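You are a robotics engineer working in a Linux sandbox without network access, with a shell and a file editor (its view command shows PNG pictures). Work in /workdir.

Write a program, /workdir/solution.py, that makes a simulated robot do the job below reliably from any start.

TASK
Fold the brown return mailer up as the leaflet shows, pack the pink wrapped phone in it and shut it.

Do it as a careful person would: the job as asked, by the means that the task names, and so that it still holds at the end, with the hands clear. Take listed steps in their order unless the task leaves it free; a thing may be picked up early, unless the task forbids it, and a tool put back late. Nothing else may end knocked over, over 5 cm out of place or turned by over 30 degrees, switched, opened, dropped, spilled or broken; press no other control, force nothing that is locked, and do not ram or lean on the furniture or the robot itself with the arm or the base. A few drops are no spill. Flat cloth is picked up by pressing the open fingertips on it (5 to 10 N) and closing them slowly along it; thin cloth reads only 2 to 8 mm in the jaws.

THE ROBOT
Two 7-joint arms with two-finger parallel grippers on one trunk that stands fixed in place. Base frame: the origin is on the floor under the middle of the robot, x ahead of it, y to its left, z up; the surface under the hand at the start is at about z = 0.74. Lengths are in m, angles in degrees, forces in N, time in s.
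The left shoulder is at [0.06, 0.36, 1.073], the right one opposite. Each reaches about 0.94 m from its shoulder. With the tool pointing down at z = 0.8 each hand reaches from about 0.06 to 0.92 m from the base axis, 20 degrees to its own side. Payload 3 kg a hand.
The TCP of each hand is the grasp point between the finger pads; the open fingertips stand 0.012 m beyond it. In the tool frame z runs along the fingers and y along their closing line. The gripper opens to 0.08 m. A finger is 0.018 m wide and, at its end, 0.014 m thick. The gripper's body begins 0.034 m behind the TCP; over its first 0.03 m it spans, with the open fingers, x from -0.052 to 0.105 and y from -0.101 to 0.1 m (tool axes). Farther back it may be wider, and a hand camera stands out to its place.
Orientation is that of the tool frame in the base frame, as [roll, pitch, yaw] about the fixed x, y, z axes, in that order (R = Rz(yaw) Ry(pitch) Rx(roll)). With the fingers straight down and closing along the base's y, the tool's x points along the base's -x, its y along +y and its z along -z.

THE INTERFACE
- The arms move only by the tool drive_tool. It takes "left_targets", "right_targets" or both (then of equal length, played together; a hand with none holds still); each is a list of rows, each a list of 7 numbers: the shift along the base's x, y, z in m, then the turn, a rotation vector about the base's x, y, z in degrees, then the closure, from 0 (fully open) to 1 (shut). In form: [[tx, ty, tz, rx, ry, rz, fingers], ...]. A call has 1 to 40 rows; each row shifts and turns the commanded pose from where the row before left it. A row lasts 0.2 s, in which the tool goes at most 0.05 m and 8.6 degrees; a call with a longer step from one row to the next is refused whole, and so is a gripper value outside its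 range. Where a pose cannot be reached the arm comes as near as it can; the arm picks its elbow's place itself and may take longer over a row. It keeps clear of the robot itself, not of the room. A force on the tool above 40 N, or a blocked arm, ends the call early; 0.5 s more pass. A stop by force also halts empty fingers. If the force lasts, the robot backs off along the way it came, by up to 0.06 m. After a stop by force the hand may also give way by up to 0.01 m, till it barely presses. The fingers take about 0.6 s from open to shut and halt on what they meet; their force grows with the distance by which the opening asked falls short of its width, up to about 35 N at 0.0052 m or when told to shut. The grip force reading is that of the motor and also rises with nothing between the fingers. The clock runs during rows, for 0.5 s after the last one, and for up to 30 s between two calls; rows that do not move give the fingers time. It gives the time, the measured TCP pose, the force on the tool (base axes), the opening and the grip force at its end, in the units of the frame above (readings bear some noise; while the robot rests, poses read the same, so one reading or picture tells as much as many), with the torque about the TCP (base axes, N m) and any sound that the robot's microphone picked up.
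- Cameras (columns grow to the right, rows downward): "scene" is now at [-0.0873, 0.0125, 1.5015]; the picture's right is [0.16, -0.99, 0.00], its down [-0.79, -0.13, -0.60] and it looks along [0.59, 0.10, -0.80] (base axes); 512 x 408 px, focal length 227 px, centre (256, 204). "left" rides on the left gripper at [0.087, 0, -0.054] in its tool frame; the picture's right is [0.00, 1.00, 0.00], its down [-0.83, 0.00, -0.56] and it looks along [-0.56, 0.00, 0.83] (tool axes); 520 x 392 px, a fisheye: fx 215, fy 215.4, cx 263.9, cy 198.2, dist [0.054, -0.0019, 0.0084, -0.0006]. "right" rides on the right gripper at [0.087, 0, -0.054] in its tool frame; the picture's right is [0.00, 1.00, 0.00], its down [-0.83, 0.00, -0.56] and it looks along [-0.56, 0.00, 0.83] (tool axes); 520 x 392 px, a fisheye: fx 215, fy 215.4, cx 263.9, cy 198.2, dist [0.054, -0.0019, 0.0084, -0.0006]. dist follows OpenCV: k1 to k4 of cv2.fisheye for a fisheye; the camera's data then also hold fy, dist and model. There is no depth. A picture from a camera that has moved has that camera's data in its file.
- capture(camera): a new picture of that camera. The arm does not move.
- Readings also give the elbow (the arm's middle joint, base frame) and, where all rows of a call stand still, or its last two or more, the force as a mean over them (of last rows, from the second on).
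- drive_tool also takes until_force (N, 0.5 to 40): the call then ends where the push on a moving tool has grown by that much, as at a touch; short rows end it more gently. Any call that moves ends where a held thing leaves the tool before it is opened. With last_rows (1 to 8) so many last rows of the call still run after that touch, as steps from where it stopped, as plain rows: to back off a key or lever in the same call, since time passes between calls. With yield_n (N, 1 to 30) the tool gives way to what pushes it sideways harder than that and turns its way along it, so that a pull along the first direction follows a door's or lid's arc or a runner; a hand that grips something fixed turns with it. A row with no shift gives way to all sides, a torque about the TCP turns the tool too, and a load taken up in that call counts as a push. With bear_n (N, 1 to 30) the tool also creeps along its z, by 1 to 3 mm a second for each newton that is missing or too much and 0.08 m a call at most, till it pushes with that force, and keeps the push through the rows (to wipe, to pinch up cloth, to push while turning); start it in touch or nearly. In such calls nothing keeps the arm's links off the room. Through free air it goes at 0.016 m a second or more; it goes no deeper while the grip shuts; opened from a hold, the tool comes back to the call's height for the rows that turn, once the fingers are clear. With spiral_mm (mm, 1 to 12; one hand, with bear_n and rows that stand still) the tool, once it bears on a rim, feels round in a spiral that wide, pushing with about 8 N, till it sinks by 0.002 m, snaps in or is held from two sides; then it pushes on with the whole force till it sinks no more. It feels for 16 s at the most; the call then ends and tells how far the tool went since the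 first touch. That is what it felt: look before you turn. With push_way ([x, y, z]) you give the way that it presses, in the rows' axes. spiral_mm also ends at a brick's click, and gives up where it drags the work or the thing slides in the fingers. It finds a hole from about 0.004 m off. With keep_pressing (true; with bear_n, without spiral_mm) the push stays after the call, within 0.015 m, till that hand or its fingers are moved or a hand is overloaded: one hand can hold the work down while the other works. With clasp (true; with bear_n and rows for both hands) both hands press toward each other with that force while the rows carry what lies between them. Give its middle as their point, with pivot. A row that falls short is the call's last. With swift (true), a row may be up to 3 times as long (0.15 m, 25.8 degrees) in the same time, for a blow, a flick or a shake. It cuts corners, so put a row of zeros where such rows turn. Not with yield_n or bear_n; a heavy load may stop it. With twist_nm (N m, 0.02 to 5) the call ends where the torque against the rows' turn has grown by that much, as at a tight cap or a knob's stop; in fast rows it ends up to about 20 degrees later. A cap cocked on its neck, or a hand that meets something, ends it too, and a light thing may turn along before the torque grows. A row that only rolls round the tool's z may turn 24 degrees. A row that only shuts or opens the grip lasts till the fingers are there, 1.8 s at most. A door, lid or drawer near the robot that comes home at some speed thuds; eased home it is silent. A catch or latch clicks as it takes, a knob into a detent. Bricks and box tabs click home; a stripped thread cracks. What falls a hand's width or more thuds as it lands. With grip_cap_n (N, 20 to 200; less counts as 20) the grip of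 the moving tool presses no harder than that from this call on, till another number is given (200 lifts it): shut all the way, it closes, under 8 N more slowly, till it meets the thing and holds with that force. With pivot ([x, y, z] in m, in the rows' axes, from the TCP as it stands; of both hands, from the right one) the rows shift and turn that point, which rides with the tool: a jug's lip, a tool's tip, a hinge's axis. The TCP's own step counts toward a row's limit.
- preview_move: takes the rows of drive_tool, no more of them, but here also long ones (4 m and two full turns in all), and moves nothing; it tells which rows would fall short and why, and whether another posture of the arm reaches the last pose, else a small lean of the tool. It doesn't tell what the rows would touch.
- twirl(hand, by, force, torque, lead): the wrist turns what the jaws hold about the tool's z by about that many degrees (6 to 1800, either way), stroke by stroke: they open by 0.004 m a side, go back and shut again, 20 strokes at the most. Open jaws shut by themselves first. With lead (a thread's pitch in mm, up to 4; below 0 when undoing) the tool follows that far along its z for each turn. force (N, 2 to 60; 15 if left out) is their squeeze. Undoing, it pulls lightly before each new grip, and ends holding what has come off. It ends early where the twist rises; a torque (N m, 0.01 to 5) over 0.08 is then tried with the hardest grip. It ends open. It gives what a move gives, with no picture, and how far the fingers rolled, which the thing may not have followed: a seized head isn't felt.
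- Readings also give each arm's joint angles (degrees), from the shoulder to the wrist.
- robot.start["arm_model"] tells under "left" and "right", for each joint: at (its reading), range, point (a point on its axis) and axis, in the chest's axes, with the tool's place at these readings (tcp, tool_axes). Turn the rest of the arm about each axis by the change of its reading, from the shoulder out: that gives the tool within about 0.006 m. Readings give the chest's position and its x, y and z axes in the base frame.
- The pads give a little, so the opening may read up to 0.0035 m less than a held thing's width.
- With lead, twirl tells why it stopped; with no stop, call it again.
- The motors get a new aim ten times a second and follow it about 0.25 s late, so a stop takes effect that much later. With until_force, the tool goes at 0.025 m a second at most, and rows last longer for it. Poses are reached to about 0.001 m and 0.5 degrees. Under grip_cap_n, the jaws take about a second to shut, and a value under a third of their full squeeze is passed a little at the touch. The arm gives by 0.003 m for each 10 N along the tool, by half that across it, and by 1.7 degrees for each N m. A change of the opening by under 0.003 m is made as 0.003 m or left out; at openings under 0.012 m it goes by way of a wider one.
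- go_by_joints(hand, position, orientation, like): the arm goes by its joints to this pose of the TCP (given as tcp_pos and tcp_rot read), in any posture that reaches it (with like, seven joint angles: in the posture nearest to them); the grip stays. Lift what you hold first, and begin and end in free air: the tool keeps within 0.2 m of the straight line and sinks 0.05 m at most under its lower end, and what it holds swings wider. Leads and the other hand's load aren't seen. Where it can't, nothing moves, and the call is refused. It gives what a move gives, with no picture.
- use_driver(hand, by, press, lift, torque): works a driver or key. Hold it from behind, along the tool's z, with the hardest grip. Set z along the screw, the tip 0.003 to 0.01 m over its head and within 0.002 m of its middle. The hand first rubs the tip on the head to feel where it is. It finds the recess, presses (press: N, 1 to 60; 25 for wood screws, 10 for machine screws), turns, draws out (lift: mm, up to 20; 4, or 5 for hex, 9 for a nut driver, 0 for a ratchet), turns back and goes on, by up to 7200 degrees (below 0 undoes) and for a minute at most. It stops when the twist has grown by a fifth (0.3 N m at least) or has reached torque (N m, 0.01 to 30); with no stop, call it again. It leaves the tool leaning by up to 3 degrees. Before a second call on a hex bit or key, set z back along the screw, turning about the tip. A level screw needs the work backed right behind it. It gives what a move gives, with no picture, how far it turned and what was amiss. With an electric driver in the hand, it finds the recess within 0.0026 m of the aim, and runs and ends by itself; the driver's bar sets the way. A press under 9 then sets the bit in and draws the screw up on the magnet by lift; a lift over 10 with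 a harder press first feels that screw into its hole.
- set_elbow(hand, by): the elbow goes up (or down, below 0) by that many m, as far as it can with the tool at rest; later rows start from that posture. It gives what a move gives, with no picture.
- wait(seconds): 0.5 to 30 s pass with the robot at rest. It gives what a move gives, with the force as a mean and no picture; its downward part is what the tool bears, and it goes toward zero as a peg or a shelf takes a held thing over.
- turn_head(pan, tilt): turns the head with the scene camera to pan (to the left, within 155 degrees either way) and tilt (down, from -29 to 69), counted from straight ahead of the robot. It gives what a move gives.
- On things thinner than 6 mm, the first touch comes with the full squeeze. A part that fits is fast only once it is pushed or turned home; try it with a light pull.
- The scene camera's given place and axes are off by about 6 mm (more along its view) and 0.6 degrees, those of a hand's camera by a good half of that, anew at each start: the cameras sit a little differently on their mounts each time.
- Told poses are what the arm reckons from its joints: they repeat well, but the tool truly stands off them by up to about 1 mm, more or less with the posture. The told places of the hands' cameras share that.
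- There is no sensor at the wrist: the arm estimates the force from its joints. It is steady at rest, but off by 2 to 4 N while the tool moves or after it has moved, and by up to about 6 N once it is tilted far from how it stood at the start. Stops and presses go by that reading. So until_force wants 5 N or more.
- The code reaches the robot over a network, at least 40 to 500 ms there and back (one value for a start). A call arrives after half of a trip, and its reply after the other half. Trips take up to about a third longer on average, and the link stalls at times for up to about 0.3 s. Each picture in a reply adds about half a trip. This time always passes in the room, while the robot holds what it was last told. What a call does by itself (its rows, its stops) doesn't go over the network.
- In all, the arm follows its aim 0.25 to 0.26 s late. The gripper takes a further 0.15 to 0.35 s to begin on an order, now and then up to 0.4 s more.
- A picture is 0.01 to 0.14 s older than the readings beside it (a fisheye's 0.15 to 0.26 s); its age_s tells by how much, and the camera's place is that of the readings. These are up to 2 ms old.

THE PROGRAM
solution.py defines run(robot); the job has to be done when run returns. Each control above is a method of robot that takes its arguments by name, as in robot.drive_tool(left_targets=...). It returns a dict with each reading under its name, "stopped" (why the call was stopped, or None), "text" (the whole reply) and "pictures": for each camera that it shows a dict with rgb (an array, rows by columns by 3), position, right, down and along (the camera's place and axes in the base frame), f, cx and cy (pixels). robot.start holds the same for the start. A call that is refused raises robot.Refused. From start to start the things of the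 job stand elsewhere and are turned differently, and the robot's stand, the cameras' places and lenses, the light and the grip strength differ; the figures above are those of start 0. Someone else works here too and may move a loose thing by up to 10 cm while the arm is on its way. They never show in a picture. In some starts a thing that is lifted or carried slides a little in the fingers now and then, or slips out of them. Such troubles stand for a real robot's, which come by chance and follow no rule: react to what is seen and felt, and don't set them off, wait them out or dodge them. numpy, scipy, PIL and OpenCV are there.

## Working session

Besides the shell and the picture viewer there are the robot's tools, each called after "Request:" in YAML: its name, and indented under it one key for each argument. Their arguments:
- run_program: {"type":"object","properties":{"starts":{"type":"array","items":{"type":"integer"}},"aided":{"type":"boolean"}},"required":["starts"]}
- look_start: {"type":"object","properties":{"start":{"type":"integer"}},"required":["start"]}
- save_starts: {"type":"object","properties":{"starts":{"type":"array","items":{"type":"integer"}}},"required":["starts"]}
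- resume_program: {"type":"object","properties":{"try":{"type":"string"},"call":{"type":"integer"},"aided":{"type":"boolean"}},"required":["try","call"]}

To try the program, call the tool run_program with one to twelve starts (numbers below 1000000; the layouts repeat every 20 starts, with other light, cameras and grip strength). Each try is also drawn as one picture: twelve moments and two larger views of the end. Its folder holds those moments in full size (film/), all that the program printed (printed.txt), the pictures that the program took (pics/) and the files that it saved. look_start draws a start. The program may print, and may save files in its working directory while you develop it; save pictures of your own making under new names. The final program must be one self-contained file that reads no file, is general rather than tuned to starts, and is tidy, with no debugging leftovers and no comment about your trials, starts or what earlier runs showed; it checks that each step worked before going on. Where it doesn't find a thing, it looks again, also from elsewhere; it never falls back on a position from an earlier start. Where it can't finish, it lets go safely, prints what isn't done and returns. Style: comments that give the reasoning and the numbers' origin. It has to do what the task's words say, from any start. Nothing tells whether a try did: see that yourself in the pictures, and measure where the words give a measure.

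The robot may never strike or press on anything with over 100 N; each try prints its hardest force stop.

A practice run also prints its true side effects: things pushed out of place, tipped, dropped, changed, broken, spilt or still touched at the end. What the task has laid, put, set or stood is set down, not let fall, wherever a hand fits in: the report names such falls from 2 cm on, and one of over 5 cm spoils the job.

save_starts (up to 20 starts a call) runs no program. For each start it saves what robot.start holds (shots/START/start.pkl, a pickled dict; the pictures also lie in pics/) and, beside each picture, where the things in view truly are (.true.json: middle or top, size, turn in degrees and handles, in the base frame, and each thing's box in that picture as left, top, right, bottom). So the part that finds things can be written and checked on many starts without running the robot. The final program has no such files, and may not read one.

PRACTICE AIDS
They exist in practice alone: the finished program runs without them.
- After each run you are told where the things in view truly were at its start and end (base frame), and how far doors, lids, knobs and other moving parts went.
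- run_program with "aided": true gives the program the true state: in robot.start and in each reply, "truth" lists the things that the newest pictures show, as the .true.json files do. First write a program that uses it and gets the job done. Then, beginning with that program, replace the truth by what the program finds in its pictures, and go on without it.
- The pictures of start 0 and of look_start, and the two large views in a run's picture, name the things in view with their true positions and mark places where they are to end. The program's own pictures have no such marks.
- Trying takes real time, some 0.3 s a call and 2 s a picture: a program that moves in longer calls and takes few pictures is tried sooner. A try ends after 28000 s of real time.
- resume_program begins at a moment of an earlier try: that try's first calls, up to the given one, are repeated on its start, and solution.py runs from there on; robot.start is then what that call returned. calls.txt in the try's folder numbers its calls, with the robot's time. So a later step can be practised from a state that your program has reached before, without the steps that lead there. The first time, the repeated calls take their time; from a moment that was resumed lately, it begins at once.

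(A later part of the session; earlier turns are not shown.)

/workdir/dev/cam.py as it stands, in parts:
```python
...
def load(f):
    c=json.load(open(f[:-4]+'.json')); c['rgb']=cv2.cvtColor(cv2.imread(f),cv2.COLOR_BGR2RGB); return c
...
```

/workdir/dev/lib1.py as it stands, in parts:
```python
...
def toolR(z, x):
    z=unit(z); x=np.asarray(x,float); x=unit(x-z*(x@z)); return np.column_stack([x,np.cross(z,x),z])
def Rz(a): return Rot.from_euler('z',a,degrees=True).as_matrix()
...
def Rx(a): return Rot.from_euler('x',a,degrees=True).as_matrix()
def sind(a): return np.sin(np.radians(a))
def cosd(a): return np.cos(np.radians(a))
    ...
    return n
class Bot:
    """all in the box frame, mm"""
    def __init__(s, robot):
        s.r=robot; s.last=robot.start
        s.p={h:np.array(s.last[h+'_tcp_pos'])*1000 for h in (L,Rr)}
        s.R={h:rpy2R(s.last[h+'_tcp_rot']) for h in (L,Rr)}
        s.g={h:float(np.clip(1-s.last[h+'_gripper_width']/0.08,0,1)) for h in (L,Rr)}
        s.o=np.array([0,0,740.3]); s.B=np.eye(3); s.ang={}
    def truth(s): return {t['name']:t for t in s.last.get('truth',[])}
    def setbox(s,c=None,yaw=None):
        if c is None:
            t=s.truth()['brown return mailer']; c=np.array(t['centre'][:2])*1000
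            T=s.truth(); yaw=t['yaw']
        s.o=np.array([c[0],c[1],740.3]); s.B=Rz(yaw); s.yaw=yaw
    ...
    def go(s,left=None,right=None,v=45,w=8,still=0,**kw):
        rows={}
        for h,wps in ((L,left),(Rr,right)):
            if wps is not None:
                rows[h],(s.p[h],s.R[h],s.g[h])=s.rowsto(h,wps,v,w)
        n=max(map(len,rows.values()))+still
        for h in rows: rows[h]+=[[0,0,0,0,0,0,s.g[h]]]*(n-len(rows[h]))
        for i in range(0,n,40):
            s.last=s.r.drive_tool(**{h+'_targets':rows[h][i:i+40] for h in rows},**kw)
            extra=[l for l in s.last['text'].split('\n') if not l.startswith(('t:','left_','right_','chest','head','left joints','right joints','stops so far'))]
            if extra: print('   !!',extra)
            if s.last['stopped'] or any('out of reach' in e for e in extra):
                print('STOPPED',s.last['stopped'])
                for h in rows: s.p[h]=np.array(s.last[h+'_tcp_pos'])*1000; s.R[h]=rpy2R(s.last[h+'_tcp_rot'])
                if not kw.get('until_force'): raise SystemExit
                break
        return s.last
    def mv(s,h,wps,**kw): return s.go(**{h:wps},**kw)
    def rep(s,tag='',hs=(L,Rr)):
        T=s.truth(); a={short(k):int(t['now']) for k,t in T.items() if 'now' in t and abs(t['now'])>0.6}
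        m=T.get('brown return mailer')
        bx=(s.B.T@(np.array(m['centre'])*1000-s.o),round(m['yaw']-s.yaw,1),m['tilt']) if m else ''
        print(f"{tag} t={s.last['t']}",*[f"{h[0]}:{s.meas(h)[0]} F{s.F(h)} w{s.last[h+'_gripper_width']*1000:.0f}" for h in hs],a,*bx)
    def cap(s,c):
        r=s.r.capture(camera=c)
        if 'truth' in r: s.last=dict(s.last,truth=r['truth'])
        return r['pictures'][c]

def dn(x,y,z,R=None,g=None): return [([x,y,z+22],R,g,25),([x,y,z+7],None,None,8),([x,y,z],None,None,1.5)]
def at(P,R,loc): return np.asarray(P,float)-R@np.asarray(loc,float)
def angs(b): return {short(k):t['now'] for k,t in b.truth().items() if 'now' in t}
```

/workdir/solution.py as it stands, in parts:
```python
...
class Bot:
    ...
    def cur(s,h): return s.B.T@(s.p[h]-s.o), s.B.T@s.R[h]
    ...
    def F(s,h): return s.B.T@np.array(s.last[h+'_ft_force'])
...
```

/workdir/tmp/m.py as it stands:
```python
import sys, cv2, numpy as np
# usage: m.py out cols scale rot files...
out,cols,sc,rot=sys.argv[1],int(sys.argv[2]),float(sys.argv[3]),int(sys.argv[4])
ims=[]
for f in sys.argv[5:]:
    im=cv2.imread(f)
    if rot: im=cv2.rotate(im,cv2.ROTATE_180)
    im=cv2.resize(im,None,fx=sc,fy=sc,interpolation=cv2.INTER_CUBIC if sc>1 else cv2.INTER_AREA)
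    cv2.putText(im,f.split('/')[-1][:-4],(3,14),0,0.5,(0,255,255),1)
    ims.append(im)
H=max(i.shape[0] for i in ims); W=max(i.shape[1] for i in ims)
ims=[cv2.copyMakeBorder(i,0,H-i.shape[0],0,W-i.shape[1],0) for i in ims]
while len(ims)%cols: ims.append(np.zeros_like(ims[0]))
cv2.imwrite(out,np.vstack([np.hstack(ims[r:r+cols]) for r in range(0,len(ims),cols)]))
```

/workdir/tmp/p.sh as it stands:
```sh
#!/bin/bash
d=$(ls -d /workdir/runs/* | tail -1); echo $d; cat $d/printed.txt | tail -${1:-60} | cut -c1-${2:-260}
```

```bash
cd /workdir; cat > dev/e13.py <<'E'
def run(robot):
    b=Bot(robot); b.setbox()
    RR=toolR([-sind(20),0,-cosd(20)],[1,0,0])
    def RT(t): return toolR([0,sind(t),-cosd(t)],[-1,0,0])
    R=RT(3); sg=-np.sign(R[1,1]); toe=[0,sg*40,12.4]
    X=-30
    b.go(left=[(at([X,-100,110],R,toe),R,0)],right=[([70,0,120],RR,0.3)])
    b.cap('left'); b.setbox()
    p=at([X,-100,1.0],R,toe)
    b.go(left=dn(*p),right=dn(*at([50,0,-7],RR,[9,0,12.4])),still=2)
    b.rep('down')
    def P(a): 
        r=np.interp(a,[0,15,40],[39.5,39.5,38])
        if a<=15: return [X,-51.4-r*cosd(a),0.7+r*sind(a)]
        return [X,-51.4-r*cosd(a)-1.5*sind(a),1.5+r*sind(a)-1.5*cosd(a)]
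    def arc(a0,a1,st=6): return [(at(P(a),R,toe),) for a in np.linspace(a0,a1,int(abs(a1-a0)/st)+2)[1:]]
    b.go(left=[(at(P(0),R,toe),None,None,3)]+arc(0,90)); b.rep('90'); print(b.last['left_wrist_torque'])
    if angs(b).get('fwall',0)<45: return
    b.go(left=arc(90,35)); b.rep('release',[L])
    b.go(right=[([70,0,40],)]+dn(*at([170,0,-3],RR,[9,0,12.4]))); b.cap('left'); b.rep('holder'); b.setbox()
    def cyc(amax,hold=0):
        b.go(left=arc(35,amax,10),still=1); 
        if hold: robot.wait(seconds=hold); b.go(left=[(None,)])
        b.rep(f'load {amax} {hold}',[L])
        b.go(left=arc(amax,35,10),still=1); b.rep('   release',[L])
    cyc(130); cyc(130); cyc(130); cyc(130,25); cyc(130); cyc(155); cyc(172); cyc(172); cyc(180,10);
    b.cap('left')
    # reverse: the other finger pulls the wall back
    toeB=[0,-sg*40,12.4]
    def Q(a): return [X,-51.4-36*cosd(a)+1.5*sind(a),1.5+36*sind(a)+1.5*cosd(a)]
    R2=RT(-3)
    b.go(left=[(at(Q(125),R2,toeB),R2)],v=6)
    for amin in (70,45,20,3):
        W=[(at(Q(a),R2,toeB),) for a in np.linspace(125,amin,int((125-amin)/10)+2)]
        b.go(left=W,still=1); b.rep(f'reverse {amin}',[L])
        b.go(left=W[::-1],still=1); b.rep('   release',[L])
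E
cat dev/lib1.py dev/e13.py > solution.py
```

```text
(no output)
```

Request:
run_program:
  starts: [5]
  aided: true

```text
start 5: the program ran to its end; ended at 12 s after 4 calls; force stops 0; side effects: return box is still touched; picture: runs/021_start5/film.png
truly, at the start (base frame, m): brown return mailer middle [0.392, 0.106, 0.741], turned -113.0 degrees; pink wrapped phone middle [0.368, -0.133, 0.751], turned 164.0 degrees; brown return mailer inside top [0.396, 0.104, 0.743], turned -113.0 degrees; brown return mailer left inner wall middle [0.456, 0.26, 0.741], turned to 0.0 degrees (shut 90.0, open 0.0); brown return mailer left wall top middle [0.447, 0.237, 0.741], turned to 0.0 degrees (shut 90.0, open 0.0); brown return mailer left outer wall middle [0.437, 0.213, 0.741], turned to -0.0 degrees (shut 90.0, open 0.0); brown return mailer left front ear middle [0.368, 0.237, 0.741], turned to -0.0 degrees (shut 90.0, open 0.0); brown return mailer left back ear middle [0.502, 0.181, 0.741], turned to 0.0 degrees (shut 90.0, open 0.0); brown return mailer left lid wing middle [0.566, 0.139, 0.741], turned to 0.0 degrees (shut 90.0, open 0.0); brown return mailer front wall middle [0.324, 0.135, 0.741], turned to 0.0 degrees (shut 90.0, open 0.0); brown return mailer back wall middle [0.46, 0.077, 0.741], turned to -0.0 degrees (shut 90.0, open 0.0); brown return mailer right lid wing middle [0.491, -0.041, 0.741], turned to 0.0 degrees (shut 90.0, open 0.0); red front shell middle [0.514, -0.368, 0.751], turned -90.0 degrees; brown return mailer lid middle [0.527, 0.049, 0.741], turned to -0.0 degrees (shut 90.0, open 0.0); brown return mailer right back ear middle [0.416, -0.025, 0.741], turned to 0.0 degrees (shut 90.0, open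 0.0); white keypad middle [0.374, -0.368, 0.756], turned -90.0 degrees
truly, at the end (base frame, m): brown return mailer middle [0.398, 0.105, 0.741], turned -114.0 degrees; pink wrapped phone middle [0.368, -0.133, 0.751], turned 164.0 degrees; brown return mailer inside top [0.401, 0.103, 0.743], turned -114.0 degrees; brown return mailer right outer wall middle [0.351, -0.001, 0.742], turned to 0.0 degrees (shut 90.0, open 0.0); brown return mailer front wall middle [0.33, 0.135, 0.742], turned to 0.3 degrees (shut 90.0, open 0.0); brown return mailer back wall middle [0.466, 0.075, 0.742], turned to 0.0 degrees (shut 90.0, open 0.0); brown return mailer right wall top middle [0.34, -0.025, 0.742], turned to -0.0 degrees (shut 90.0, open 0.0); brown return mailer right back ear middle [0.419, -0.027, 0.742], turned to 0.0 degrees (shut 90.0, open 0.0); brown return mailer right front ear middle [0.286, 0.032, 0.742], turned to 0.0 degrees (shut 90.0, open 0.0); brown return mailer left outer wall middle [0.445, 0.211, 0.742], turned to 0.0 degrees (shut 90.0, open 0.0); brown return mailer left front ear middle [0.377, 0.237, 0.742], turned to 0.0 degrees (shut 90.0, open 0.0); brown return mailer right inner wall middle [0.33, -0.048, 0.742], turned to -0.0 degrees (shut 90.0, open 0.0); brown return mailer left wall top middle [0.455, 0.235, 0.742], turned to -0.0 degrees (shut 90.0, open 0.0); brown return mailer left back ear middle [0.51, 0.178, 0.742], turned to 0.0 degrees (shut 90.0, open 0.0); brown return mailer left inner wall middle [0.465, 0.258, 0.742], turned to -0.0 degrees (shut 90.0, open 0.0); brown return mailer lid middle [0.532, 0.046, 0.742], turned to -0.0 degrees (shut 90.0, open 0.0)
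truly, parts that move: brown return mailer left inner wall turns from 90 (shut) to 0 (open) degrees: 0 at the start, 0 to 0 on the way, -0 at the end; brown return mailer left wall top turns from 90 (shut) to 0 (open) degrees: 0 at the start, 0 to 0 on the way, -0 at the end; brown return mailer left outer wall turns from 90 (shut) to 0 (open) degrees: -0 at the start, -0 to -0 on the way, 0 at the end; brown return mailer left front ear turns from 90 (shut) to 0 (open) degrees: -0 at the start, -0 to -0 on the way, 0 at the end; brown return mailer left back ear turns from 90 (shut) to 0 (open) degrees: 0 at the start, 0 to 0 on the way, 0 at the end; brown return mailer left lid wing turns from 90 (shut) to 0 (open) degrees: 0 at the start, 0 to 0 on the way, 0 at the end; brown return mailer front wall turns from 90 (shut) to 0 (open) degrees: 0 at the start, 0 to 0.3 on the way, 0.3 at the end; brown return mailer back wall turns from 90 (shut) to 0 (open) degrees: -0 at the start, -0 to -0 on the way, 0 at the end
down t=7.0 l:[-29.7 -61.6  15.5] F[ 1.7  1.1 -2.6] w80 r:[45.3 -0.1 17.2] F[ 6.4 -0.8 23.1] w56 {} [0.  0.  0.7] 0.0 0
90 t=11.6 l:[-30.3 -20.6  51.8] F[ -1.8 -16.3  -2.5] w80 r:[44.2  5.6 17.3] F[ 5.5 10.6 20.2] w55 {} [-1.4  5.9  0.7] -1.0 0
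[-0.38, -0.57, -1.02]
```

```bash
cd /workdir; tmp/p.sh 60 200
```

```text
/workdir/runs/021_start5
down t=7.0 l:[-29.7 -61.6  15.5] F[ 1.7  1.1 -2.6] w80 r:[45.3 -0.1 17.2] F[ 6.4 -0.8 23.1] w56 {} [0.  0.  0.7] 0.0 0
90 t=11.6 l:[-30.3 -20.6  51.8] F[ -1.8 -16.3  -2.5] w80 r:[44.2  5.6 17.3] F[ 5.5 10.6 20.2] w55 {} [-1.4  5.9  0.7] -1.0 0
[-0.38, -0.57, -1.02]
```

```bash
cd /workdir; python3 - <<'E'
import json,pickle,numpy as np
for i in range(20):
    T={}
    for c in ['scene','left','right']:
        for t in json.load(open(f'shots/{i}/pics/000_{c}.true.json'))['things']: T[t['name']]=t
    m=T['brown return mailer']; p=T['pink wrapped phone']
    s=pickle.load(open(f'shots/{i}/start.pkl','rb'))
    print(i,m['centre'][:2],m['yaw'],'phone',p['centre'][:2],p['yaw'],'L',np.round(s['left_tcp_pos'],2),'R',np.round(s['right_tcp_pos'],2))
print(s['arm_model']['left'])
print([k for k in s])
E
python3 tmp/m.py tmp/a.png 3 0.9 0 shots/{15,18,0,1,2,3}/pics/000_scene.png
```

```text
0 [0.511, 0.178] 48.0 phone [0.455, -0.095] -7.0 L [0.55 0.36 1.04] R [ 0.63 -0.14  1.03]
1 [0.461, 0.094] 118.0 phone [0.529, -0.228] 158.0 L [0.55 0.29 1.07] R [ 0.59 -0.22  1.07]
2 [0.411, 0.101] -28.0 phone [0.456, -0.101] 1.0 L [0.5  0.33 1.05] R [ 0.58 -0.12  1.05]
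3 [0.469, 0.141] -39.0 phone [0.502, -0.094] 8.0 L [0.56 0.32 1.03] R [ 0.66 -0.13  0.98]
4 [0.565, 0.133] 35.0 phone [0.482, -0.133] 158.0 L [0.47 0.33 1.05] R [ 0.62 -0.2   1.08]
5 [0.392, 0.106] -113.0 phone [0.368, -0.133] 164.0 L [0.44 0.28 0.97] R [ 0.5  -0.18  1.03]
6 [0.395, 0.112] -115.0 phone [0.407, -0.13] 29.0 L [0.59 0.35 1.06] R [ 0.67 -0.12  1.08]
7 [0.461, 0.134] -22.0 phone [0.508, -0.07] 84.0 L [0.54 0.31 0.98] R [ 0.59 -0.12  1.04]
8 [0.449, 0.175] -54.0 phone [0.614, -0.053] 10.0 L [0.45 0.28 1.05] R [ 0.61 -0.16  1.07]
9 [0.415, 0.143] 180.0 phone [0.456, -0.147] -18.0 L [0.53 0.29 1.06] R [ 0.56 -0.19  1.06]
10 [0.405, 0.091] 21.0 phone [0.396, -0.156] -97.0 L [0.47 0.28 1.01] R [ 0.58 -0.14  1.05]
11 [0.435, -0.022] -21.0 phone [0.513, -0.213] 150.0 L [0.5  0.13 1.06] R [ 0.5  -0.27  0.98]
12 [0.493, 0.055] -28.0 phone [0.404, -0.122] -21.0 L [0.57 0.2  0.99] R [ 0.48 -0.18  1.01]
13 [0.504, 0.242] -57.0 phone [0.4, -0.144] 35.0 L [0.44 0.42 1.07] R [ 0.52 -0.06  0.98]
14 [0.422, 0.246] -151.0 phone [0.46, -0.082] -178.0 L [0.42 0.38 1.05] R [ 0.48 -0.05  1.02]
15 [0.594, 0.06] 30.0 phone [0.818, -0.062] 150.0 L [0.47 0.22 0.98] R [ 0.52 -0.21  1.07]
16 [0.476, 0.27] 1.0 phone [0.369, 0.044] 97.0 L [0.44 0.45 1.02] R [ 0.54 -0.01  1.02]
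17 [0.426, 0.065] -17.0 phone [0.539, -0.114] 156.0 L [0.46 0.27 1.07] R [ 0.51 -0.21  0.97]
18 [0.59, 0.121] 167.0 phone [0.801, -0.131] -29.0 L [0.48 0.3  0.99] R [ 0.52 -0.14  1.07]
19 [0.358, 0.084] -77.0 phone [0.436, -0.154] 120.0 L [0.49 0.28 1.03] R [ 0.65 -0.23  1.01]
{'at': [4.83, -15.29, 6.08, 141.44, 1.99, 53.75, 9.55], 'range': [[-164.0, 164.0], [-99.0, 99.0], [-164.0, 164.0], [6.0, 174.0], [-164.0, 164.0], [-33.0, 179.0], [-209.0, 119.0]], 'point': [[0.06, 0.36, 0.0], [0.06, 0.36, 0.0], [-0.023, 0.367, 0.3048], [0.0551, 0.3516, 0.3264], [0.4082, 0.2895, 0.1661], [0.4082, 0.2895, 0.1661], [0.4951, 0.2749, 0.0591]], 'axis': [[0.0, 0.0, -1.0], [0.0842, 0.9965, 0.0], [0.2627, -0.0222, -0.9646], [0.1855, 0.9822, 0.0279], [-0.7957, 0.1335, 0.5908], [0.1654, 0.9862, -0.0001], [-0.0006, 0.0002, 1.0]], 'slides': [False, False, False, False, False, False, False], 'tcp': [0.4951, 0.2749, -0.0409], 'tool_axes': [[-1.0, -0.0005, -0.0006], [-0.0005, 1.0, -0.0002], [0.0006, -0.0002, -1.0]]}
['stopped', 'text', 't', 'left_tcp_pos', 'left_tcp_rot', 'left_ft_force', 'left_wrist_torque', 'left_gripper_width', 'left_grasp_force', 'left_joint angles', 'left_elbow', 'right_tcp_pos', 'right_tcp_rot', 'right_ft_force', 'right_wrist_torque', 'right_gripper_width', 'right_grasp_force', 'right_joint angles', 'right_elbow', 'chest position', 'chest axes', 'head pan, tilt', 'pictures', 'arm_model']
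```

View /workdir/tmp/a.png

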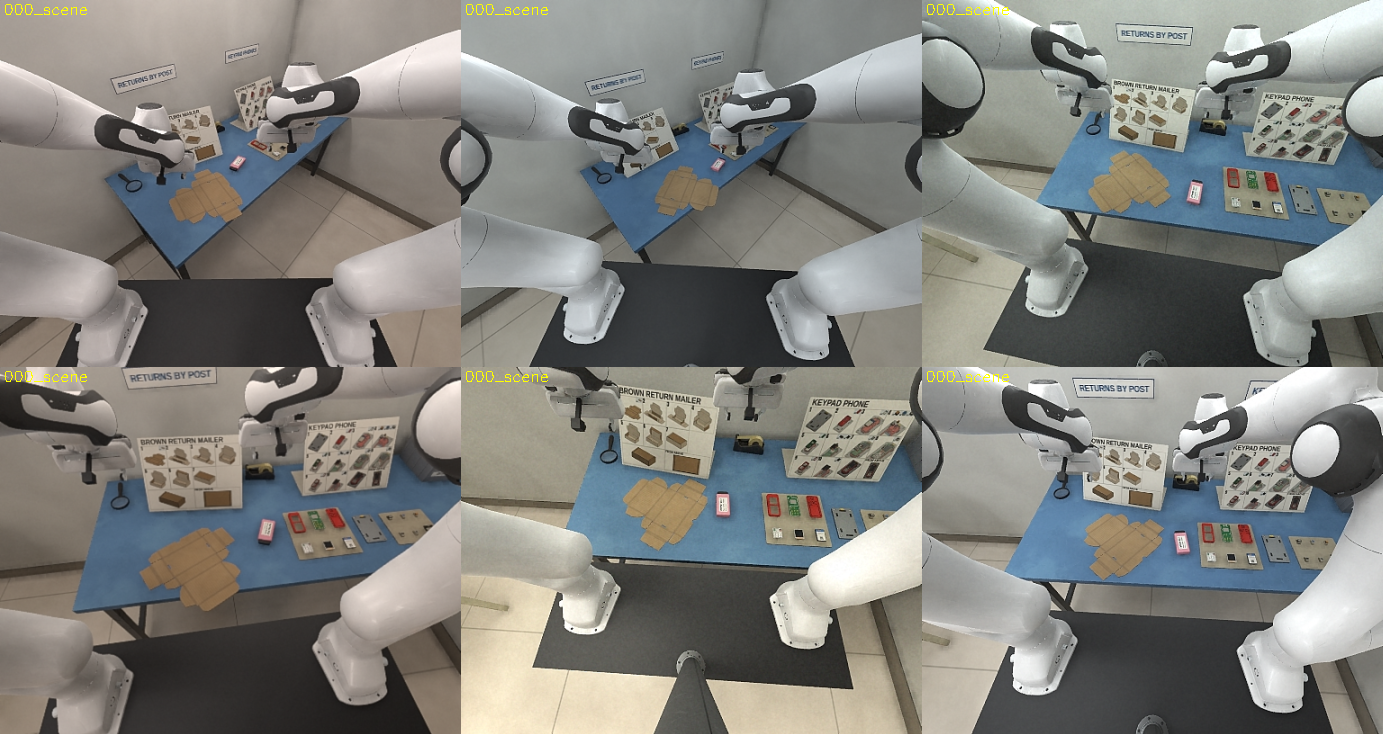

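```bash
cd /workdir; cat > dev/geo3.py <<'E'
# ---- clearance model (mm) ----
def hand_boxes(w):
    h=w/2
    B=[('body',(-32,32,-102,102,-100,-44)),('body',(-22,22,-102,102,-44,-34)),('bbox',(-52,-26,-17,17,-83,-42)),
       ('cam',(30,105,-18,18,-80,-44)),('l7',(-46,46,-46,46,-160,-100)),('l6',(-55,55,-55,55,-270,-160))]
    for s in (1,-1):
        y=sorted((s*h,s*(h+14))); B.append(('tip',(-9,9,y[0],y[1],-6,12.4)))
        y=sorted((s*(h+4),s*(h+26))); B.append(('fing',(-10.5,10.5,y[0],y[1],-34,-6)))
    return B
def box_pts(b,st=7):
    ax=[np.linspace(b[2*i],b[2*i+1],max(2,int((b[2*i+1]-b[2*i])/st)+2)) for i in range(3)]
    G=np.stack(np.meshgrid(*ax,indexing='ij'),-1); m=np.zeros(G.shape[:3],bool)
    m[[0,-1]]=True; m[:,[0,-1]]=True; m[:,:,[0,-1]]=True
    return G[m]
_HC={}
def hand_pts(w):
    k=round(w)
    if k not in _HC:
        P=[];N=[]
        for n,b in hand_boxes(k):
            p=box_pts(b,4 if n in('tip','fing') else 9)
            if n in('l7','l6'):
                r=np.hypot(p[:,0],p[:,1]); p[:,:2]*=np.minimum(1,b[1]/np.maximum(r,1e-6))[:,None]
            P.append(p); N+=[n]*len(p)
        _HC[k]=(np.vstack(P),np.array(N))
    return _HC[k]
def hand_sdf(Q,w):
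    best=np.full(len(Q),1e9); nm=np.zeros(len(Q),int); B=hand_boxes(w)
    for i,(n,b) in enumerate(B):
        lo=np.array(b[::2],float); hi=np.array(b[1::2],float)
        d=np.maximum(lo-Q,Q-hi)
        if n in('l7','l6'): d=np.column_stack([np.hypot(Q[:,0],Q[:,1])-b[1],d[:,2]])
        s=np.linalg.norm(np.maximum(d,0),axis=1)+np.minimum(d.max(1),0)
        nm[s<best]=i; best=np.minimum(best,s)
    return best,[B[i][0] for i in nm]
def hand_gap(a,b):
    P,N=hand_pts(a[2]); Q=(a[0]+P@a[1].T-b[0])@b[1]
    d,nm=hand_sdf(Q,b[2]); i=d.argmin(); return d[i],N[i],nm[i]
def table_gap(a):
    P,N=hand_pts(a[2]); z=a[0][2]+P@a[1][2]; m=~np.isin(N,('tip',)); i=np.where(m)[0][z[m].argmin()]; return z[i],N[i]
def card_panels(A):
    """name -> (origin, R, polygon in the panel's plane); panel v axis runs away from the hinge, z is its inner normal"""
    g=lambda k:A.get(k,0.0)
    out={'base':(np.array([0,0,1.5]),np.eye(3),[(-93.3,-51.5),(93.3,-51.5),(93.3,51.5),(-93.3,51.5)])}
    def add(n,par,p,yaw,poly):
        o,R,_=out[par]; out[n]=(o+R@[p[0],p[1],0],R@Rz(yaw)@Rx(g(n)),poly)
    rect=lambda h,d:[(-h,0),(h,0),(h,d),(-h,d)]
    add('fwall','base',(0,-51.5),180,rect(90,44)); add('bwall','base',(0,51.5),0,rect(90,45))
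    add('lid','bwall',(0,45),0,rect(82,100)); add('tuck','lid',(0,100),0,rect(76,39))
    for s,n in ((-1,'L'),(1,'R')):
        add(n+'out','base',(s*93.3,0),-90*s,rect(51,45.1)); add(n+'top',n+'out',(0,45.1),0,rect(50,6.8)); add(n+'inn',n+'top',(0,6.8),0,rect(48,41.3))
        ear=[(1.6,0),(42.6,0),(42.6,22),(28,46),(1.6,46)]
        add(n+'bear','bwall',(s*90,0),-90*s,[(-s*u,v) for u,v in ear])
        add(n+'fear','fwall',(-s*90,0),90*s,[(s*u,v) for u,v in ear])
        add(n+'wing','lid',(s*82,0),-90*s,[(-s*u,v) for u,v in [(4,0),(94,0),(94,34),(45,34),(20,22)]])
    return out
_PC={}
def card_pts(A):
    res={}
    for n,(o,R,poly) in card_panels(A).items():
        if n not in _PC:
            pl=np.array(poly,np.float32); lo,hi=pl.min(0),pl.max(0)
            G=np.stack(np.meshgrid(np.arange(lo[0],hi[0],5.),np.arange(lo[1],hi[1],5.)),-1).reshape(-1,2)
            G=G[[cv2.pointPolygonTest(pl,(float(x),float(y)),False)>=0 for x,y in G]]
            E=np.vstack([np.linspace(pl[i],pl[(i+1)%len(pl)],int(np.linalg.norm(pl[i]-pl[(i+1)%len(pl)])/3)+2) for i in range(len(pl))])
            _PC[n]=np.column_stack([np.vstack([G,E]),np.zeros(len(G)+len(E))])
        res[n]=o+_PC[n]@R.T
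    return res
def card_gaps(a,A,lim=6):
    out={}
    for n,P in card_pts(A).items():
        d,nm=hand_sdf((P-a[0])@a[1],a[2]); i=d.argmin()
        if d[i]-1.5<lim: out[n]=(round(d[i]-1.5,1),nm[i])
    return out
E
python3 - <<'E'
s=open('/workdir/dev/lib1.py').read()
s=s.replace("""        for i in range(0,n,40):
            s.last=s.r.drive_tool(""","""        s.check(st,rows,n)
        for i in range(0,n,40):
            s.last=s.r.drive_tool(""")
s=s.replace("""        rows={}
        for h,wps in ((L,left)""","""        rows={}; st={h:[s.p[h].copy(),s.R[h].copy(),s.g[h]] for h in (L,Rr)}
        for h,wps in ((L,left)""")
s=s.replace("""    def mv(s,h""","""    def check(s,st,rows,n):
        worst=(99,); tab=(99,)
        for i in range(n):
            for h in rows:
                r=rows[h][i]; st[h]=[st[h][0]+np.array(r[:3])*1000,Rot.from_rotvec(r[3:6],degrees=True).as_matrix()@st[h][1],r[6]]
            if i%2 and i!=n-1: continue
            H={h:(st[h][0]-s.o,st[h][1],80*(1-st[h][2])) for h in st}
            if np.linalg.norm(H[L][0]-H[Rr][0])<300: worst=min(worst,(*hand_gap(H[L],H[Rr]),i))
            for h in rows: tab=min(tab,(*table_gap(H[h]),h,i))
        if worst[0]<8: print('   ## hands close',worst)
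        if tab[0]<5: print('   ## table close',tab)
    def sync(s,*hs):
        for h in hs: s.p[h]=np.array(s.last[h+'_tcp_pos'])*1000
    def mv(s,h""")
s=s.replace("class Bot:",open('/workdir/dev/geo3.py').read()+"class Bot:")
open('/workdir/dev/lib2.py','w').write(s)
E
cat > dev/dry.py <<'E'
# dry run of solution.py with a fake robot that just integrates the rows
import sys,pickle,json,numpy as np,importlib.util
from scipy.spatial.transform import Rotation as Rot
n=int(sys.argv[1]); st=pickle.load(open(f'/workdir/shots/{n}/start.pkl','rb'))
T={}
for c in ['scene','left','right']:
    for t in json.load(open(f'/workdir/shots/{n}/pics/000_{c}.true.json'))['things']: T[t['name']]=t
st['truth']=list(T.values())
class Fake:
    class Refused(Exception): pass
    dry=True
    def __init__(s): s.start=st; s.s=dict(st,text='')
    def drive_tool(s,**k):
        s.s=dict(s.s)
        for h in ('left','right'):
            rows=k.get(h+'_targets') or []
            assert len(rows)<=40
            for r in rows:
                lim=3 if k.get('swift') else 1
                assert np.linalg.norm(r[:3])<=0.05*lim and np.linalg.norm(r[3:6])<=24*lim,r
                s.s[h+'_tcp_pos']=list(np.add(s.s[h+'_tcp_pos'],r[:3]))
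                s.s[h+'_tcp_rot']=list((Rot.from_rotvec(r[3:6],degrees=True)*Rot.from_euler('xyz',s.s[h+'_tcp_rot'],degrees=True)).as_euler('xyz',degrees=True))
                s.s[h+'_gripper_width']=0.08*(1-r[6])
        s.s['t']=round(s.s['t']+0.5+0.2*max(len(k.get('left_targets') or []),len(k.get('right_targets') or [])),1)
        return s.s
    def capture(s,camera): return dict(s.s,pictures=st['pictures'])
    def wait(s,seconds): return s.s
sp=importlib.util.spec_from_file_location('s','/workdir/solution.py'); m=importlib.util.module_from_spec(sp); sp.loader.exec_module(m)
m.run(Fake())
E
python3 - <<'E'
s=open('/workdir/dev/e13.py').read()
s=s.replace("at([50,0,-7]","at([68,0,-8]").replace("[(at(P(0),R,toe),None,None,3)]+arc(0,90)","[(at(P(0),R,toe),None,None,3),(None,),(None,)]+arc(0,90)")
s=s.replace("if angs(b).get('fwall',0)<45: return","if angs(b).get('fwall',0)<45 and not hasattr(robot,'dry'): return")
open('/workdir/dev/e13.py','w').write(s)
E
cat dev/lib2.py dev/e13.py > solution.py; python3 dev/dry.py 5 | grep '##'
```

```text
(no output)
```

Request:
run_program:
  starts: [5]
  aided: true

```text
start 5: the program ran to its end; ended at 139 s after 39 calls; force stops 0; side effects: return box right inner is still touched; picture: runs/022_start5/film.png
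truly, at the start (base frame, m): brown return mailer middle [0.392, 0.106, 0.741], turned -113.0 degrees; pink wrapped phone middle [0.368, -0.133, 0.751], turned 164.0 degrees; brown return mailer inside top [0.396, 0.104, 0.743], turned -113.0 degrees; brown return mailer left inner wall middle [0.456, 0.26, 0.741], turned to 0.0 degrees (shut 90.0, open 0.0); brown return mailer left wall top middle [0.447, 0.237, 0.741], turned to 0.0 degrees (shut 90.0, open 0.0); brown return mailer left outer wall middle [0.437, 0.213, 0.741], turned to -0.0 degrees (shut 90.0, open 0.0); brown return mailer left front ear middle [0.368, 0.237, 0.741], turned to -0.0 degrees (shut 90.0, open 0.0); brown return mailer left back ear middle [0.502, 0.181, 0.741], turned to 0.0 degrees (shut 90.0, open 0.0); brown return mailer left lid wing middle [0.566, 0.139, 0.741], turned to 0.0 degrees (shut 90.0, open 0.0); brown return mailer front wall middle [0.324, 0.135, 0.741], turned to 0.0 degrees (shut 90.0, open 0.0); brown return mailer back wall middle [0.46, 0.077, 0.741], turned to -0.0 degrees (shut 90.0, open 0.0); brown return mailer right lid wing middle [0.491, -0.041, 0.741], turned to 0.0 degrees (shut 90.0, open 0.0); red front shell middle [0.514, -0.368, 0.751], turned -90.0 degrees; brown return mailer lid middle [0.527, 0.049, 0.741], turned to -0.0 degrees (shut 90.0, open 0.0); brown return mailer right back ear middle [0.416, -0.025, 0.741], turned to 0.0 degrees (shut 90.0, open 0.0); white keypad middle [0.374, -0.368, 0.756], turned -90.0 degrees
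truly, at the end (base frame, m): brown return mailer middle [0.394, 0.106, 0.742], turned -113.0 degrees; pink wrapped phone middle [0.368, -0.133, 0.751], turned 164.0 degrees; brown return mailer inside top [0.397, 0.104, 0.743], turned -113.0 degrees; brown return mailer right inner wall middle [0.328, -0.047, 0.741], turned to 0.0 degrees (shut 90.0, open 0.0); brown return mailer right wall top middle [0.337, -0.024, 0.741], turned to -0.0 degrees (shut 90.0, open 0.0); brown return mailer front wall middle [0.326, 0.135, 0.742], turned to 0.1 degrees (shut 90.0, open 0.0); brown return mailer right outer wall middle [0.348, 0.0, 0.741], turned to -0.0 degrees (shut 90.0, open 0.0); brown return mailer right front ear middle [0.283, 0.032, 0.742], turned to 0.0 degrees (shut 90.0, open 0.0); brown return mailer left front ear middle [0.371, 0.238, 0.742], turned to -0.0 degrees (shut 90.0, open 0.0); brown return mailer right back ear middle [0.416, -0.025, 0.742], turned to 0.0 degrees (shut 90.0, open 0.0); brown return mailer left outer wall middle [0.44, 0.213, 0.742], turned to 0.0 degrees (shut 90.0, open 0.0); brown return mailer left wall top middle [0.45, 0.236, 0.742], turned to -0.0 degrees (shut 90.0, open 0.0); brown return mailer back wall middle [0.462, 0.077, 0.742], turned to 0.0 degrees (shut 90.0, open 0.0); brown return mailer left inner wall middle [0.46, 0.259, 0.742], turned to 0.0 degrees (shut 90.0, open 0.0); brown return mailer right lid wing middle [0.491, -0.042, 0.742], turned to -0.0 degrees (shut 90.0, open 0.0); brown return mailer left back ear middle [0.505, 0.18, 0.742], turned to 0.0 degrees (shut 90.0, open 0.0)
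truly, parts that move: brown return mailer left inner wall turns from 90 (shut) to 0 (open) degrees: 0 at the start, 0 to 0 on the way, 0 at the end; brown return mailer left wall top turns from 90 (shut) to 0 (open) degrees: 0 at the start, 0 to 0 on the way, -0 at the end; brown return mailer left outer wall turns from 90 (shut) to 0 (open) degrees: -0 at the start, -0 to -0 on the way, 0 at the end; brown return mailer left front ear turns from 90 (shut) to 0 (open) degrees: -0 at the start, -0 to -0 on the way, -0 at the end; brown return mailer left back ear turns from 90 (shut) to 0 (open) degrees: 0 at the start, 0 to 0 on the way, 0 at the end; brown return mailer left lid wing turns from 90 (shut) to 0 (open) degrees: 0 at the start, 0 to 0 on the way, 0 at the end; brown return mailer front wall turns from 90 (shut) to 0 (open) degrees: 0 at the start, 0 to 0.1 on the way, 0.1 at the end; brown return mailer back wall turns from 90 (shut) to 0 (open) degrees: -0 at the start, -0 to -0 on the way, 0 at the end
  0.6 24.1] w56 {} [-0.8  1.8  0.7] 0.0 0
[-0.11, -0.06, 0.01]
release t=14.6 l:[-29.6 -44.7  36. ] F[1.3 0.2 0.2] w80 {} [-0.8  1.8  0.7] 0.0 0
holder t=17.6 l:[-29.8 -44.5  36. ] F[ 1.8 -0.3 -0.8] w80 r:[165.9  -0.3  17.2] F[ 4.1 -0.7 14.5] w56 {} [-0.8  1.8  1.7] 0.0 0
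load 130 0 t=20.6 l:[-29.4  11.   45.4] F[ 1.1  1.5 -1.6] w80 {} [0.  0.  1.7] 0.0 0
   release t=23.4 l:[-29.5 -44.8  36.6] F[ 1.   2.3 -2.9] w80 {} [0.  0.  1.7] 0.0 0
load 130 0 t=26.3 l:[-30.   10.7  45.7] F[ 1.6  0.3 -1.3] w80 {} [0.  0.  1.7] 0.0 0
   release t=29.1 l:[-29.7 -44.7  35.9] F[ 1.1 -0.3 -1.5] w80 {} [0.  0.  1.7] 0.0 0
load 130 0 t=31.9 l:[-30.2  11.1  45.7] F[ 1.5  1.1 -2.4] w80 {} [0.  0.  1.7] 0.0 0
   release t=34.7 l:[-30.1 -44.7  36.1] F[ 0.5  1.3 -0.4] w80 {} [0.  0.  1.7] 0.0 0
load 130 25 t=64.0 l:[-29.7  10.9  45.5] F[ 0.7  1.2 -1.3] w80 {} [0.  0.  1.7] 0.0 0
   release t=66.8 l:[-29.8 -44.8  36.1] F[ 1.6 -0.2 -1. ] w80 {} [0.  0.  1.7] 0.0 0
load 130 0 t=69.6 l:[-29.7  10.4  45.3] F[-0.6 -0.9 -2.4] w80 {} [0.  0.  1.7] 0.0 0
   release t=72.4 l:[-30.  -44.8  36.3] F[ 3.9  0.2 -1. ] w80 {} [0.  0.  1.7] 0.0 0
load 155 0 t=75.8 l:[-29.5  21.5  32.8] F[0.7 1.6 1.1] w80 {} [0.  0.  1.7] 0.0 0
   release t=79.3 l:[-29.8 -44.7  36.3] F[ 1.7  0.9 -0.2] w80 {} [0.  0.  1.7] 0.0 0
load 172 0 t=82.9 l:[-29.8  24.7  22.3] F[ 1.7 -0.4 -1.7] w80 {} [0.  0.  1.7] 0.0 0
   release t=86.5 l:[-30.3 -44.9  36.2] F[ 1.5  0.3 -2.9] w80 {} [0.  0.  1.7] 0.0 0
load 172 0 t=90.1 l:[-30.   24.7  21.9] F[ 0.4 -0.8 -0.2] w80 {} [0.  0.  1.7] 0.0 0
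   release t=93.8 l:[-29.7 -44.9  36.9] F[ 0.1 -0.6 -1.7] w80 {} [0.  0.  1.7] 0.0 0
load 180 10 t=109.0 l:[-30.   24.9  17.5] F[0.5 2.5 1. ] w80 {} [0.  0.  0.7] 0.0 0
   release t=112.8 l:[-30.  -44.8  36.7] F[ 1.3 -0.5 -1. ] w80 {} [0.  0.  1.7] 0.0 0
reverse 70 t=117.0 l:[ -30.3 -102.5   49.6] F[-0.5  0.7 -1.6] w80 {} [0.  0.  1.7] 0.0 0
   release t=119.2 l:[-30.2 -69.7  44. ] F[ 2.4 -0.1  1.1] w80 {} [0.  0.  1.7] 0.0 0
reverse 45 t=122.0 l:[ -29.9 -115.4   41.9] F[ 0.2 -1.1 -1.4] w80 {} [0.  0.  1.7] 0.0 0
   release t=124.8 l:[-30.4 -69.3  44.4] F[-0.1  0.4 -0.5] w80 {} [0.  0.  1.7] 0.0 0
reverse 20 t=128.1 l:[ -29.9 -124.4   29. ] F[ 0.9  2.  -0.4] w80 {} [0.  0.  1.7] 0.0 0
   release t=131.3 l:[-30.  -69.6  44.4] F[ 1.9  0.9 -0.1] w80 {} [0.  0.  1.7] 0.0 0
reverse 3 t=134.9 l:[ -29.6 -127.1   19.2] F[ 1.9 -1.1  0.3] w80 {} [0.  0.  1.7] 0.0 0
   release t=138.5 l:[-30.1 -69.3  44.6] F[-0.6 -2.7 -0.3] w80 {} [0.  0.  1.7] 0.0 0
```

```bash
cd /workdir; tmp/p.sh 60 200
```

```text
/workdir/runs/022_start5
down t=7.0 l:[-29.7 -61.9  15.4] F[ 1.5  1.8 -2.7] w80 r:[63.8 -0.2 17.1] F[ 6.4 -0.8 25.2] w56 {} [-0.9 -0.4  0.7] 0.0 0
90 t=12.0 l:[-30.2 -14.3  53.3] F[ 1.  -0.6 -1. ] w80 r:[63.2  1.  17.2] F[ 3.9  0.6 24.1] w56 {} [-0.8  1.8  0.7] 0.0 0
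[-0.11, -0.06, 0.01]
release t=14.6 l:[-29.6 -44.7  36. ] F[1.3 0.2 0.2] w80 {} [-0.8  1.8  0.7] 0.0 0
holder t=17.6 l:[-29.8 -44.5  36. ] F[ 1.8 -0.3 -0.8] w80 r:[165.9  -0.3  17.2] F[ 4.1 -0.7 14.5] w56 {} [-0.8  1.8  1.7] 0.0 0
load 130 0 t=20.6 l:[-29.4  11.   45.4] F[ 1.1  1.5 -1.6] w80 {} [0.  0.  1.7] 0.0 0
   release t=23.4 l:[-29.5 -44.8  36.6] F[ 1.   2.3 -2.9] w80 {} [0.  0.  1.7] 0.0 0
load 130 0 t=26.3 l:[-30.   10.7  45.7] F[ 1.6  0.3 -1.3] w80 {} [0.  0.  1.7] 0.0 0
   release t=29.1 l:[-29.7 -44.7  35.9] F[ 1.1 -0.3 -1.5] w80 {} [0.  0.  1.7] 0.0 0
load 130 0 t=31.9 l:[-30.2  11.1  45.7] F[ 1.5  1.1 -2.4] w80 {} [0.  0.  1.7] 0.0 0
   release t=34.7 l:[-30.1 -44.7  36.1] F[ 0.5  1.3 -0.4] w80 {} [0.  0.  1.7] 0.0 0
load 130 25 t=64.0 l:[-29.7  10.9  45.5] F[ 0.7  1.2 -1.3] w80 {} [0.  0.  1.7] 0.0 0
   release t=66.8 l:[-29.8 -44.8  36.1] F[ 1.6 -0.2 -1. ] w80 {} [0.  0.  1.7] 0.0 0
load 130 0 t=69.6 l:[-29.7  10.4  45.3] F[-0.6 -0.9 -2.4] w80 {} [0.  0.  1.7] 0.0 0
   release t=72.4 l:[-30.  -44.8  36.3] F[ 3.9  0.2 -1. ] w80 {} [0.  0.  1.7] 0.0 0
load 155 0 t=75.8 l:[-29.5  21.5  32.8] F[0.7 1.6 1.1] w80 {} [0.  0.  1.7] 0.0 0
   release t=79.3 l:[-29.8 -44.7  36.3] F[ 1.7  0.9 -0.2] w80 {} [0.  0.  1.7] 0.0 0
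load 172 0 t=82.9 l:[-29.8  24.7  22.3] F[ 1.7 -0.4 -1.7] w80 {} [0.  0.  1.7] 0.0 0
   release t=86.5 l:[-30.3 -44.9  36.2] F[ 1.5  0.3 -2.9] w80 {} [0.  0.  1.7] 0.0 0
load 172 0 t=90.1 l:[-30.   24.7  21.9] F[ 0.4 -0.8 -0.2] w80 {} [0.  0.  1.7] 0.0 0
   release t=93.8 l:[-29.7 -44.9  36.9] F[ 0.1 -0.6 -1.7] w80 {} [0.  0.  1.7] 0.0 0
load 180 10 t=109.0 l:[-30.   24.9  17.5] F[0.5 2.5 1. ] w80 {} [0.  0.  0.7] 0.0 0
   release t=112.8 l:[-30.  -44.8  36.7] F[ 1.3 -0.5 -1. ] w80 {} [0.  0.  1.7] 0.0 0
reverse 70 t=117.0 l:[ -30.3 -102.5   49.6] F[-0.5  0.7 -1.6] w80 {} [0.  0.  1.7] 0.0 0
   release t=119.2 l:[-30.2 -69.7  44. ] F[ 2.4 -0.1  1.1] w80 {} [0.  0.  1.7] 0.0 0
reverse 45 t=122.0 l:[ -29.9 -115.4   41.9] F[ 0.2 -1.1 -1.4] w80 {} [0.  0.  1.7] 0.0 0
   release t=124.8 l:[-30.4 -69.3  44.4] F[-0.1  0.4 -0.5] w80 {} [0.  0.  1.7] 0.0 0
reverse 20 t=128.1 l:[ -29.9 -124.4   29. ] F[ 0.9  2.  -0.4] w80 {} [0.  0.  1.7] 0.0 0
   release t=131.3 l:[-30.  -69.6  44.4] F[ 1.9  0.9 -0.1] w80 {} [0.  0.  1.7] 0.0 0
reverse 3 t=134.9 l:[ -29.6 -127.1   19.2] F[ 1.9 -1.1  0.3] w80 {} [0.  0.  1.7] 0.0 0
   release t=138.5 l:[-30.1 -69.3  44.6] F[-0.6 -2.7 -0.3] w80 {} [0.  0.  1.7] 0.0 0
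```

```bash
cd /workdir; tail -3 runs/015_start5/calls.txt; sed -i "s/ and not hasattr(robot,'dry')//" dev/e13.py; cat > dev/e14.py <<'E'
def run(robot):
    b=Bot(robot); b.setbox([392,106],-113)
    def RT(t): return toolR([sind(t),0,-cosd(t)],[0,-1,0])
    R=RT(-3); sg=-np.sign(R[0,1]); toeB=[0,-sg*40,12.4]
    Y=-66
    b.cap('left'); b.rep('s',[L])
    def Q(a): return [-90-36*cosd(a)+1.5*sind(a),Y,1.5+36*sind(a)+1.5*cosd(a)]
    b.go(left=[(b.cur(L)[0]+[-5,0,0],),(at(Q(120),R,toeB),R)],v=8)
    for amin in (70,45,20,3):
        W=[(at(Q(a),R,toeB),) for a in np.linspace(120,amin,int((120-amin)/10)+2)]
        b.go(left=W,still=1); a=angs(b)['Lfear']; f=b.F(L)
        b.go(left=W[::-1],still=1); print('rev',a,f,'->',angs(b)['Lfear'])
E
cat dev/lib2.py dev/e14.py > solution.py
```

```text
42 119.4 s drive_tool
43 124.8 s drive_tool
44 124.9 s capture
```

Request:
resume_program:
  try: "015_start5"
  call: 44
  aided: true

```text
start 5: the program ran to its end; ended at 150 s after 10 calls; force stops 0; side effects: return box right inner is still touched; picture: runs/023_start5/film.png
truly, at the start (base frame, m): brown return mailer middle [0.392, 0.106, 0.741], turned -113.0 degrees; pink wrapped phone middle [0.368, -0.133, 0.751], turned 164.0 degrees; brown return mailer inside top [0.396, 0.104, 0.743], turned -113.0 degrees; brown return mailer left inner wall middle [0.456, 0.26, 0.741], turned to 0.0 degrees (shut 90.0, open 0.0); brown return mailer left wall top middle [0.447, 0.237, 0.741], turned to 0.0 degrees (shut 90.0, open 0.0); brown return mailer left outer wall middle [0.437, 0.213, 0.741], turned to -0.0 degrees (shut 90.0, open 0.0); brown return mailer left front ear middle [0.368, 0.237, 0.741], turned to -0.0 degrees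 (shut 90.0, open 0.0); brown return mailer left back ear middle [0.502, 0.181, 0.741], turned to 0.0 degrees (shut 90.0, open 0.0); brown return mailer left lid wing middle [0.566, 0.139, 0.741], turned to 0.0 degrees (shut 90.0, open 0.0); brown return mailer front wall middle [0.324, 0.135, 0.741], turned to 0.0 degrees (shut 90.0, open 0.0); brown return mailer back wall middle [0.46, 0.077, 0.741], turned to -0.0 degrees (shut 90.0, open 0.0); brown return mailer right lid wing middle [0.491, -0.041, 0.741], turned to 0.0 degrees (shut 90.0, open 0.0); red front shell middle [0.514, -0.368, 0.751], turned -90.0 degrees; brown return mailer lid middle [0.527, 0.049, 0.741], turned to -0.0 degrees (shut 90.0, open 0.0); brown return mailer right back ear middle [0.416, -0.025, 0.741], turned to 0.0 degrees (shut 90.0, open 0.0); white keypad middle [0.374, -0.368, 0.756], turned -90.0 degrees
truly, at the end (base frame, m): brown return mailer middle [0.392, 0.106, 0.742], turned -112.0 degrees; pink wrapped phone middle [0.368, -0.133, 0.751], turned 164.0 degrees; brown return mailer inside top [0.396, 0.105, 0.743], turned -112.0 degrees; brown return mailer right inner wall middle [0.328, -0.048, 0.741], turned to 0.3 degrees (shut 90.0, open 0.0); brown return mailer right wall top middle [0.338, -0.025, 0.741], turned to -0.2 degrees (shut 90.0, open 0.0); brown return mailer left front ear middle [0.366, 0.234, 0.754], turned to 34.5 degrees (shut 90.0, open 0.0); brown return mailer right outer wall middle [0.348, -0.001, 0.742], turned to -0.0 degrees (shut 90.0, open 0.0); brown return mailer left outer wall middle [0.436, 0.213, 0.742], turned to 0.0 degrees (shut 90.0, open 0.0); brown return mailer left wall top middle [0.446, 0.237, 0.742], turned to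 -0.0 degrees (shut 90.0, open 0.0); brown return mailer right front ear middle [0.282, 0.031, 0.742], turned to 0.0 degrees (shut 90.0, open 0.0); brown return mailer right back ear middle [0.416, -0.025, 0.742], turned to 0.0 degrees (shut 90.0, open 0.0); brown return mailer left inner wall middle [0.456, 0.26, 0.742], turned to -0.0 degrees (shut 90.0, open 0.0); brown return mailer front wall middle [0.324, 0.134, 0.742], turned to 0.0 degrees (shut 90.0, open 0.0); brown return mailer left back ear middle [0.502, 0.182, 0.742], turned to 0.0 degrees (shut 90.0, open 0.0); brown return mailer right lid wing middle [0.491, -0.041, 0.742], turned to 0.0 degrees (shut 90.0, open 0.0); brown return mailer back wall middle [0.46, 0.078, 0.742], turned to -0.0 degrees (shut 90.0, open 0.0)
truly, parts that move: brown return mailer left inner wall turns from 90 (shut) to 0 (open) degrees: 0 at the start, 0 to 0 on the way, -0 at the end; brown return mailer left wall top turns from 90 (shut) to 0 (open) degrees: 0 at the start, 0 to 0 on the way, -0 at the end; brown return mailer left outer wall turns from 90 (shut) to 0 (open) degrees: -0 at the start, -0 to -0 on the way, 0 at the end; brown return mailer left front ear turns from 90 (shut) to 0 (open) degrees: -0 at the start, -0 to 172 on the way, 34.5 at the end; brown return mailer left back ear turns from 90 (shut) to 0 (open) degrees: 0 at the start, 0 to 0 on the way, 0 at the end; brown return mailer left lid wing turns from 90 (shut) to 0 (open) degrees: 0 at the start, 0 to 0 on the way, 0 at the end; brown return mailer front wall turns from 90 (shut) to 0 (open) degrees: 0 at the start, 0 to 0 on the way, 0 at the end; brown return mailer back wall turns from 90 (shut) to 0 (open) degrees: -0 at the start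, -0 to -0 on the way, -0 at the end
s t=124.9 l:[-76.4 -66.5  44.4] F[-0.3  0.3  0.1] w80 {'Lfear': 95} [0.  0.  1.7] 1.0 0
rev 69.7 [ 2.9  1.8 -1. ] -> 75.9
rev 45.6 [-0.1 -0.2 -2. ] -> 74.3
rev 20.3 [ 2.3  1.  -0.2] -> 51.8
rev 3.7 [ 1.7  1.3 -2.1] -> 34.5
```

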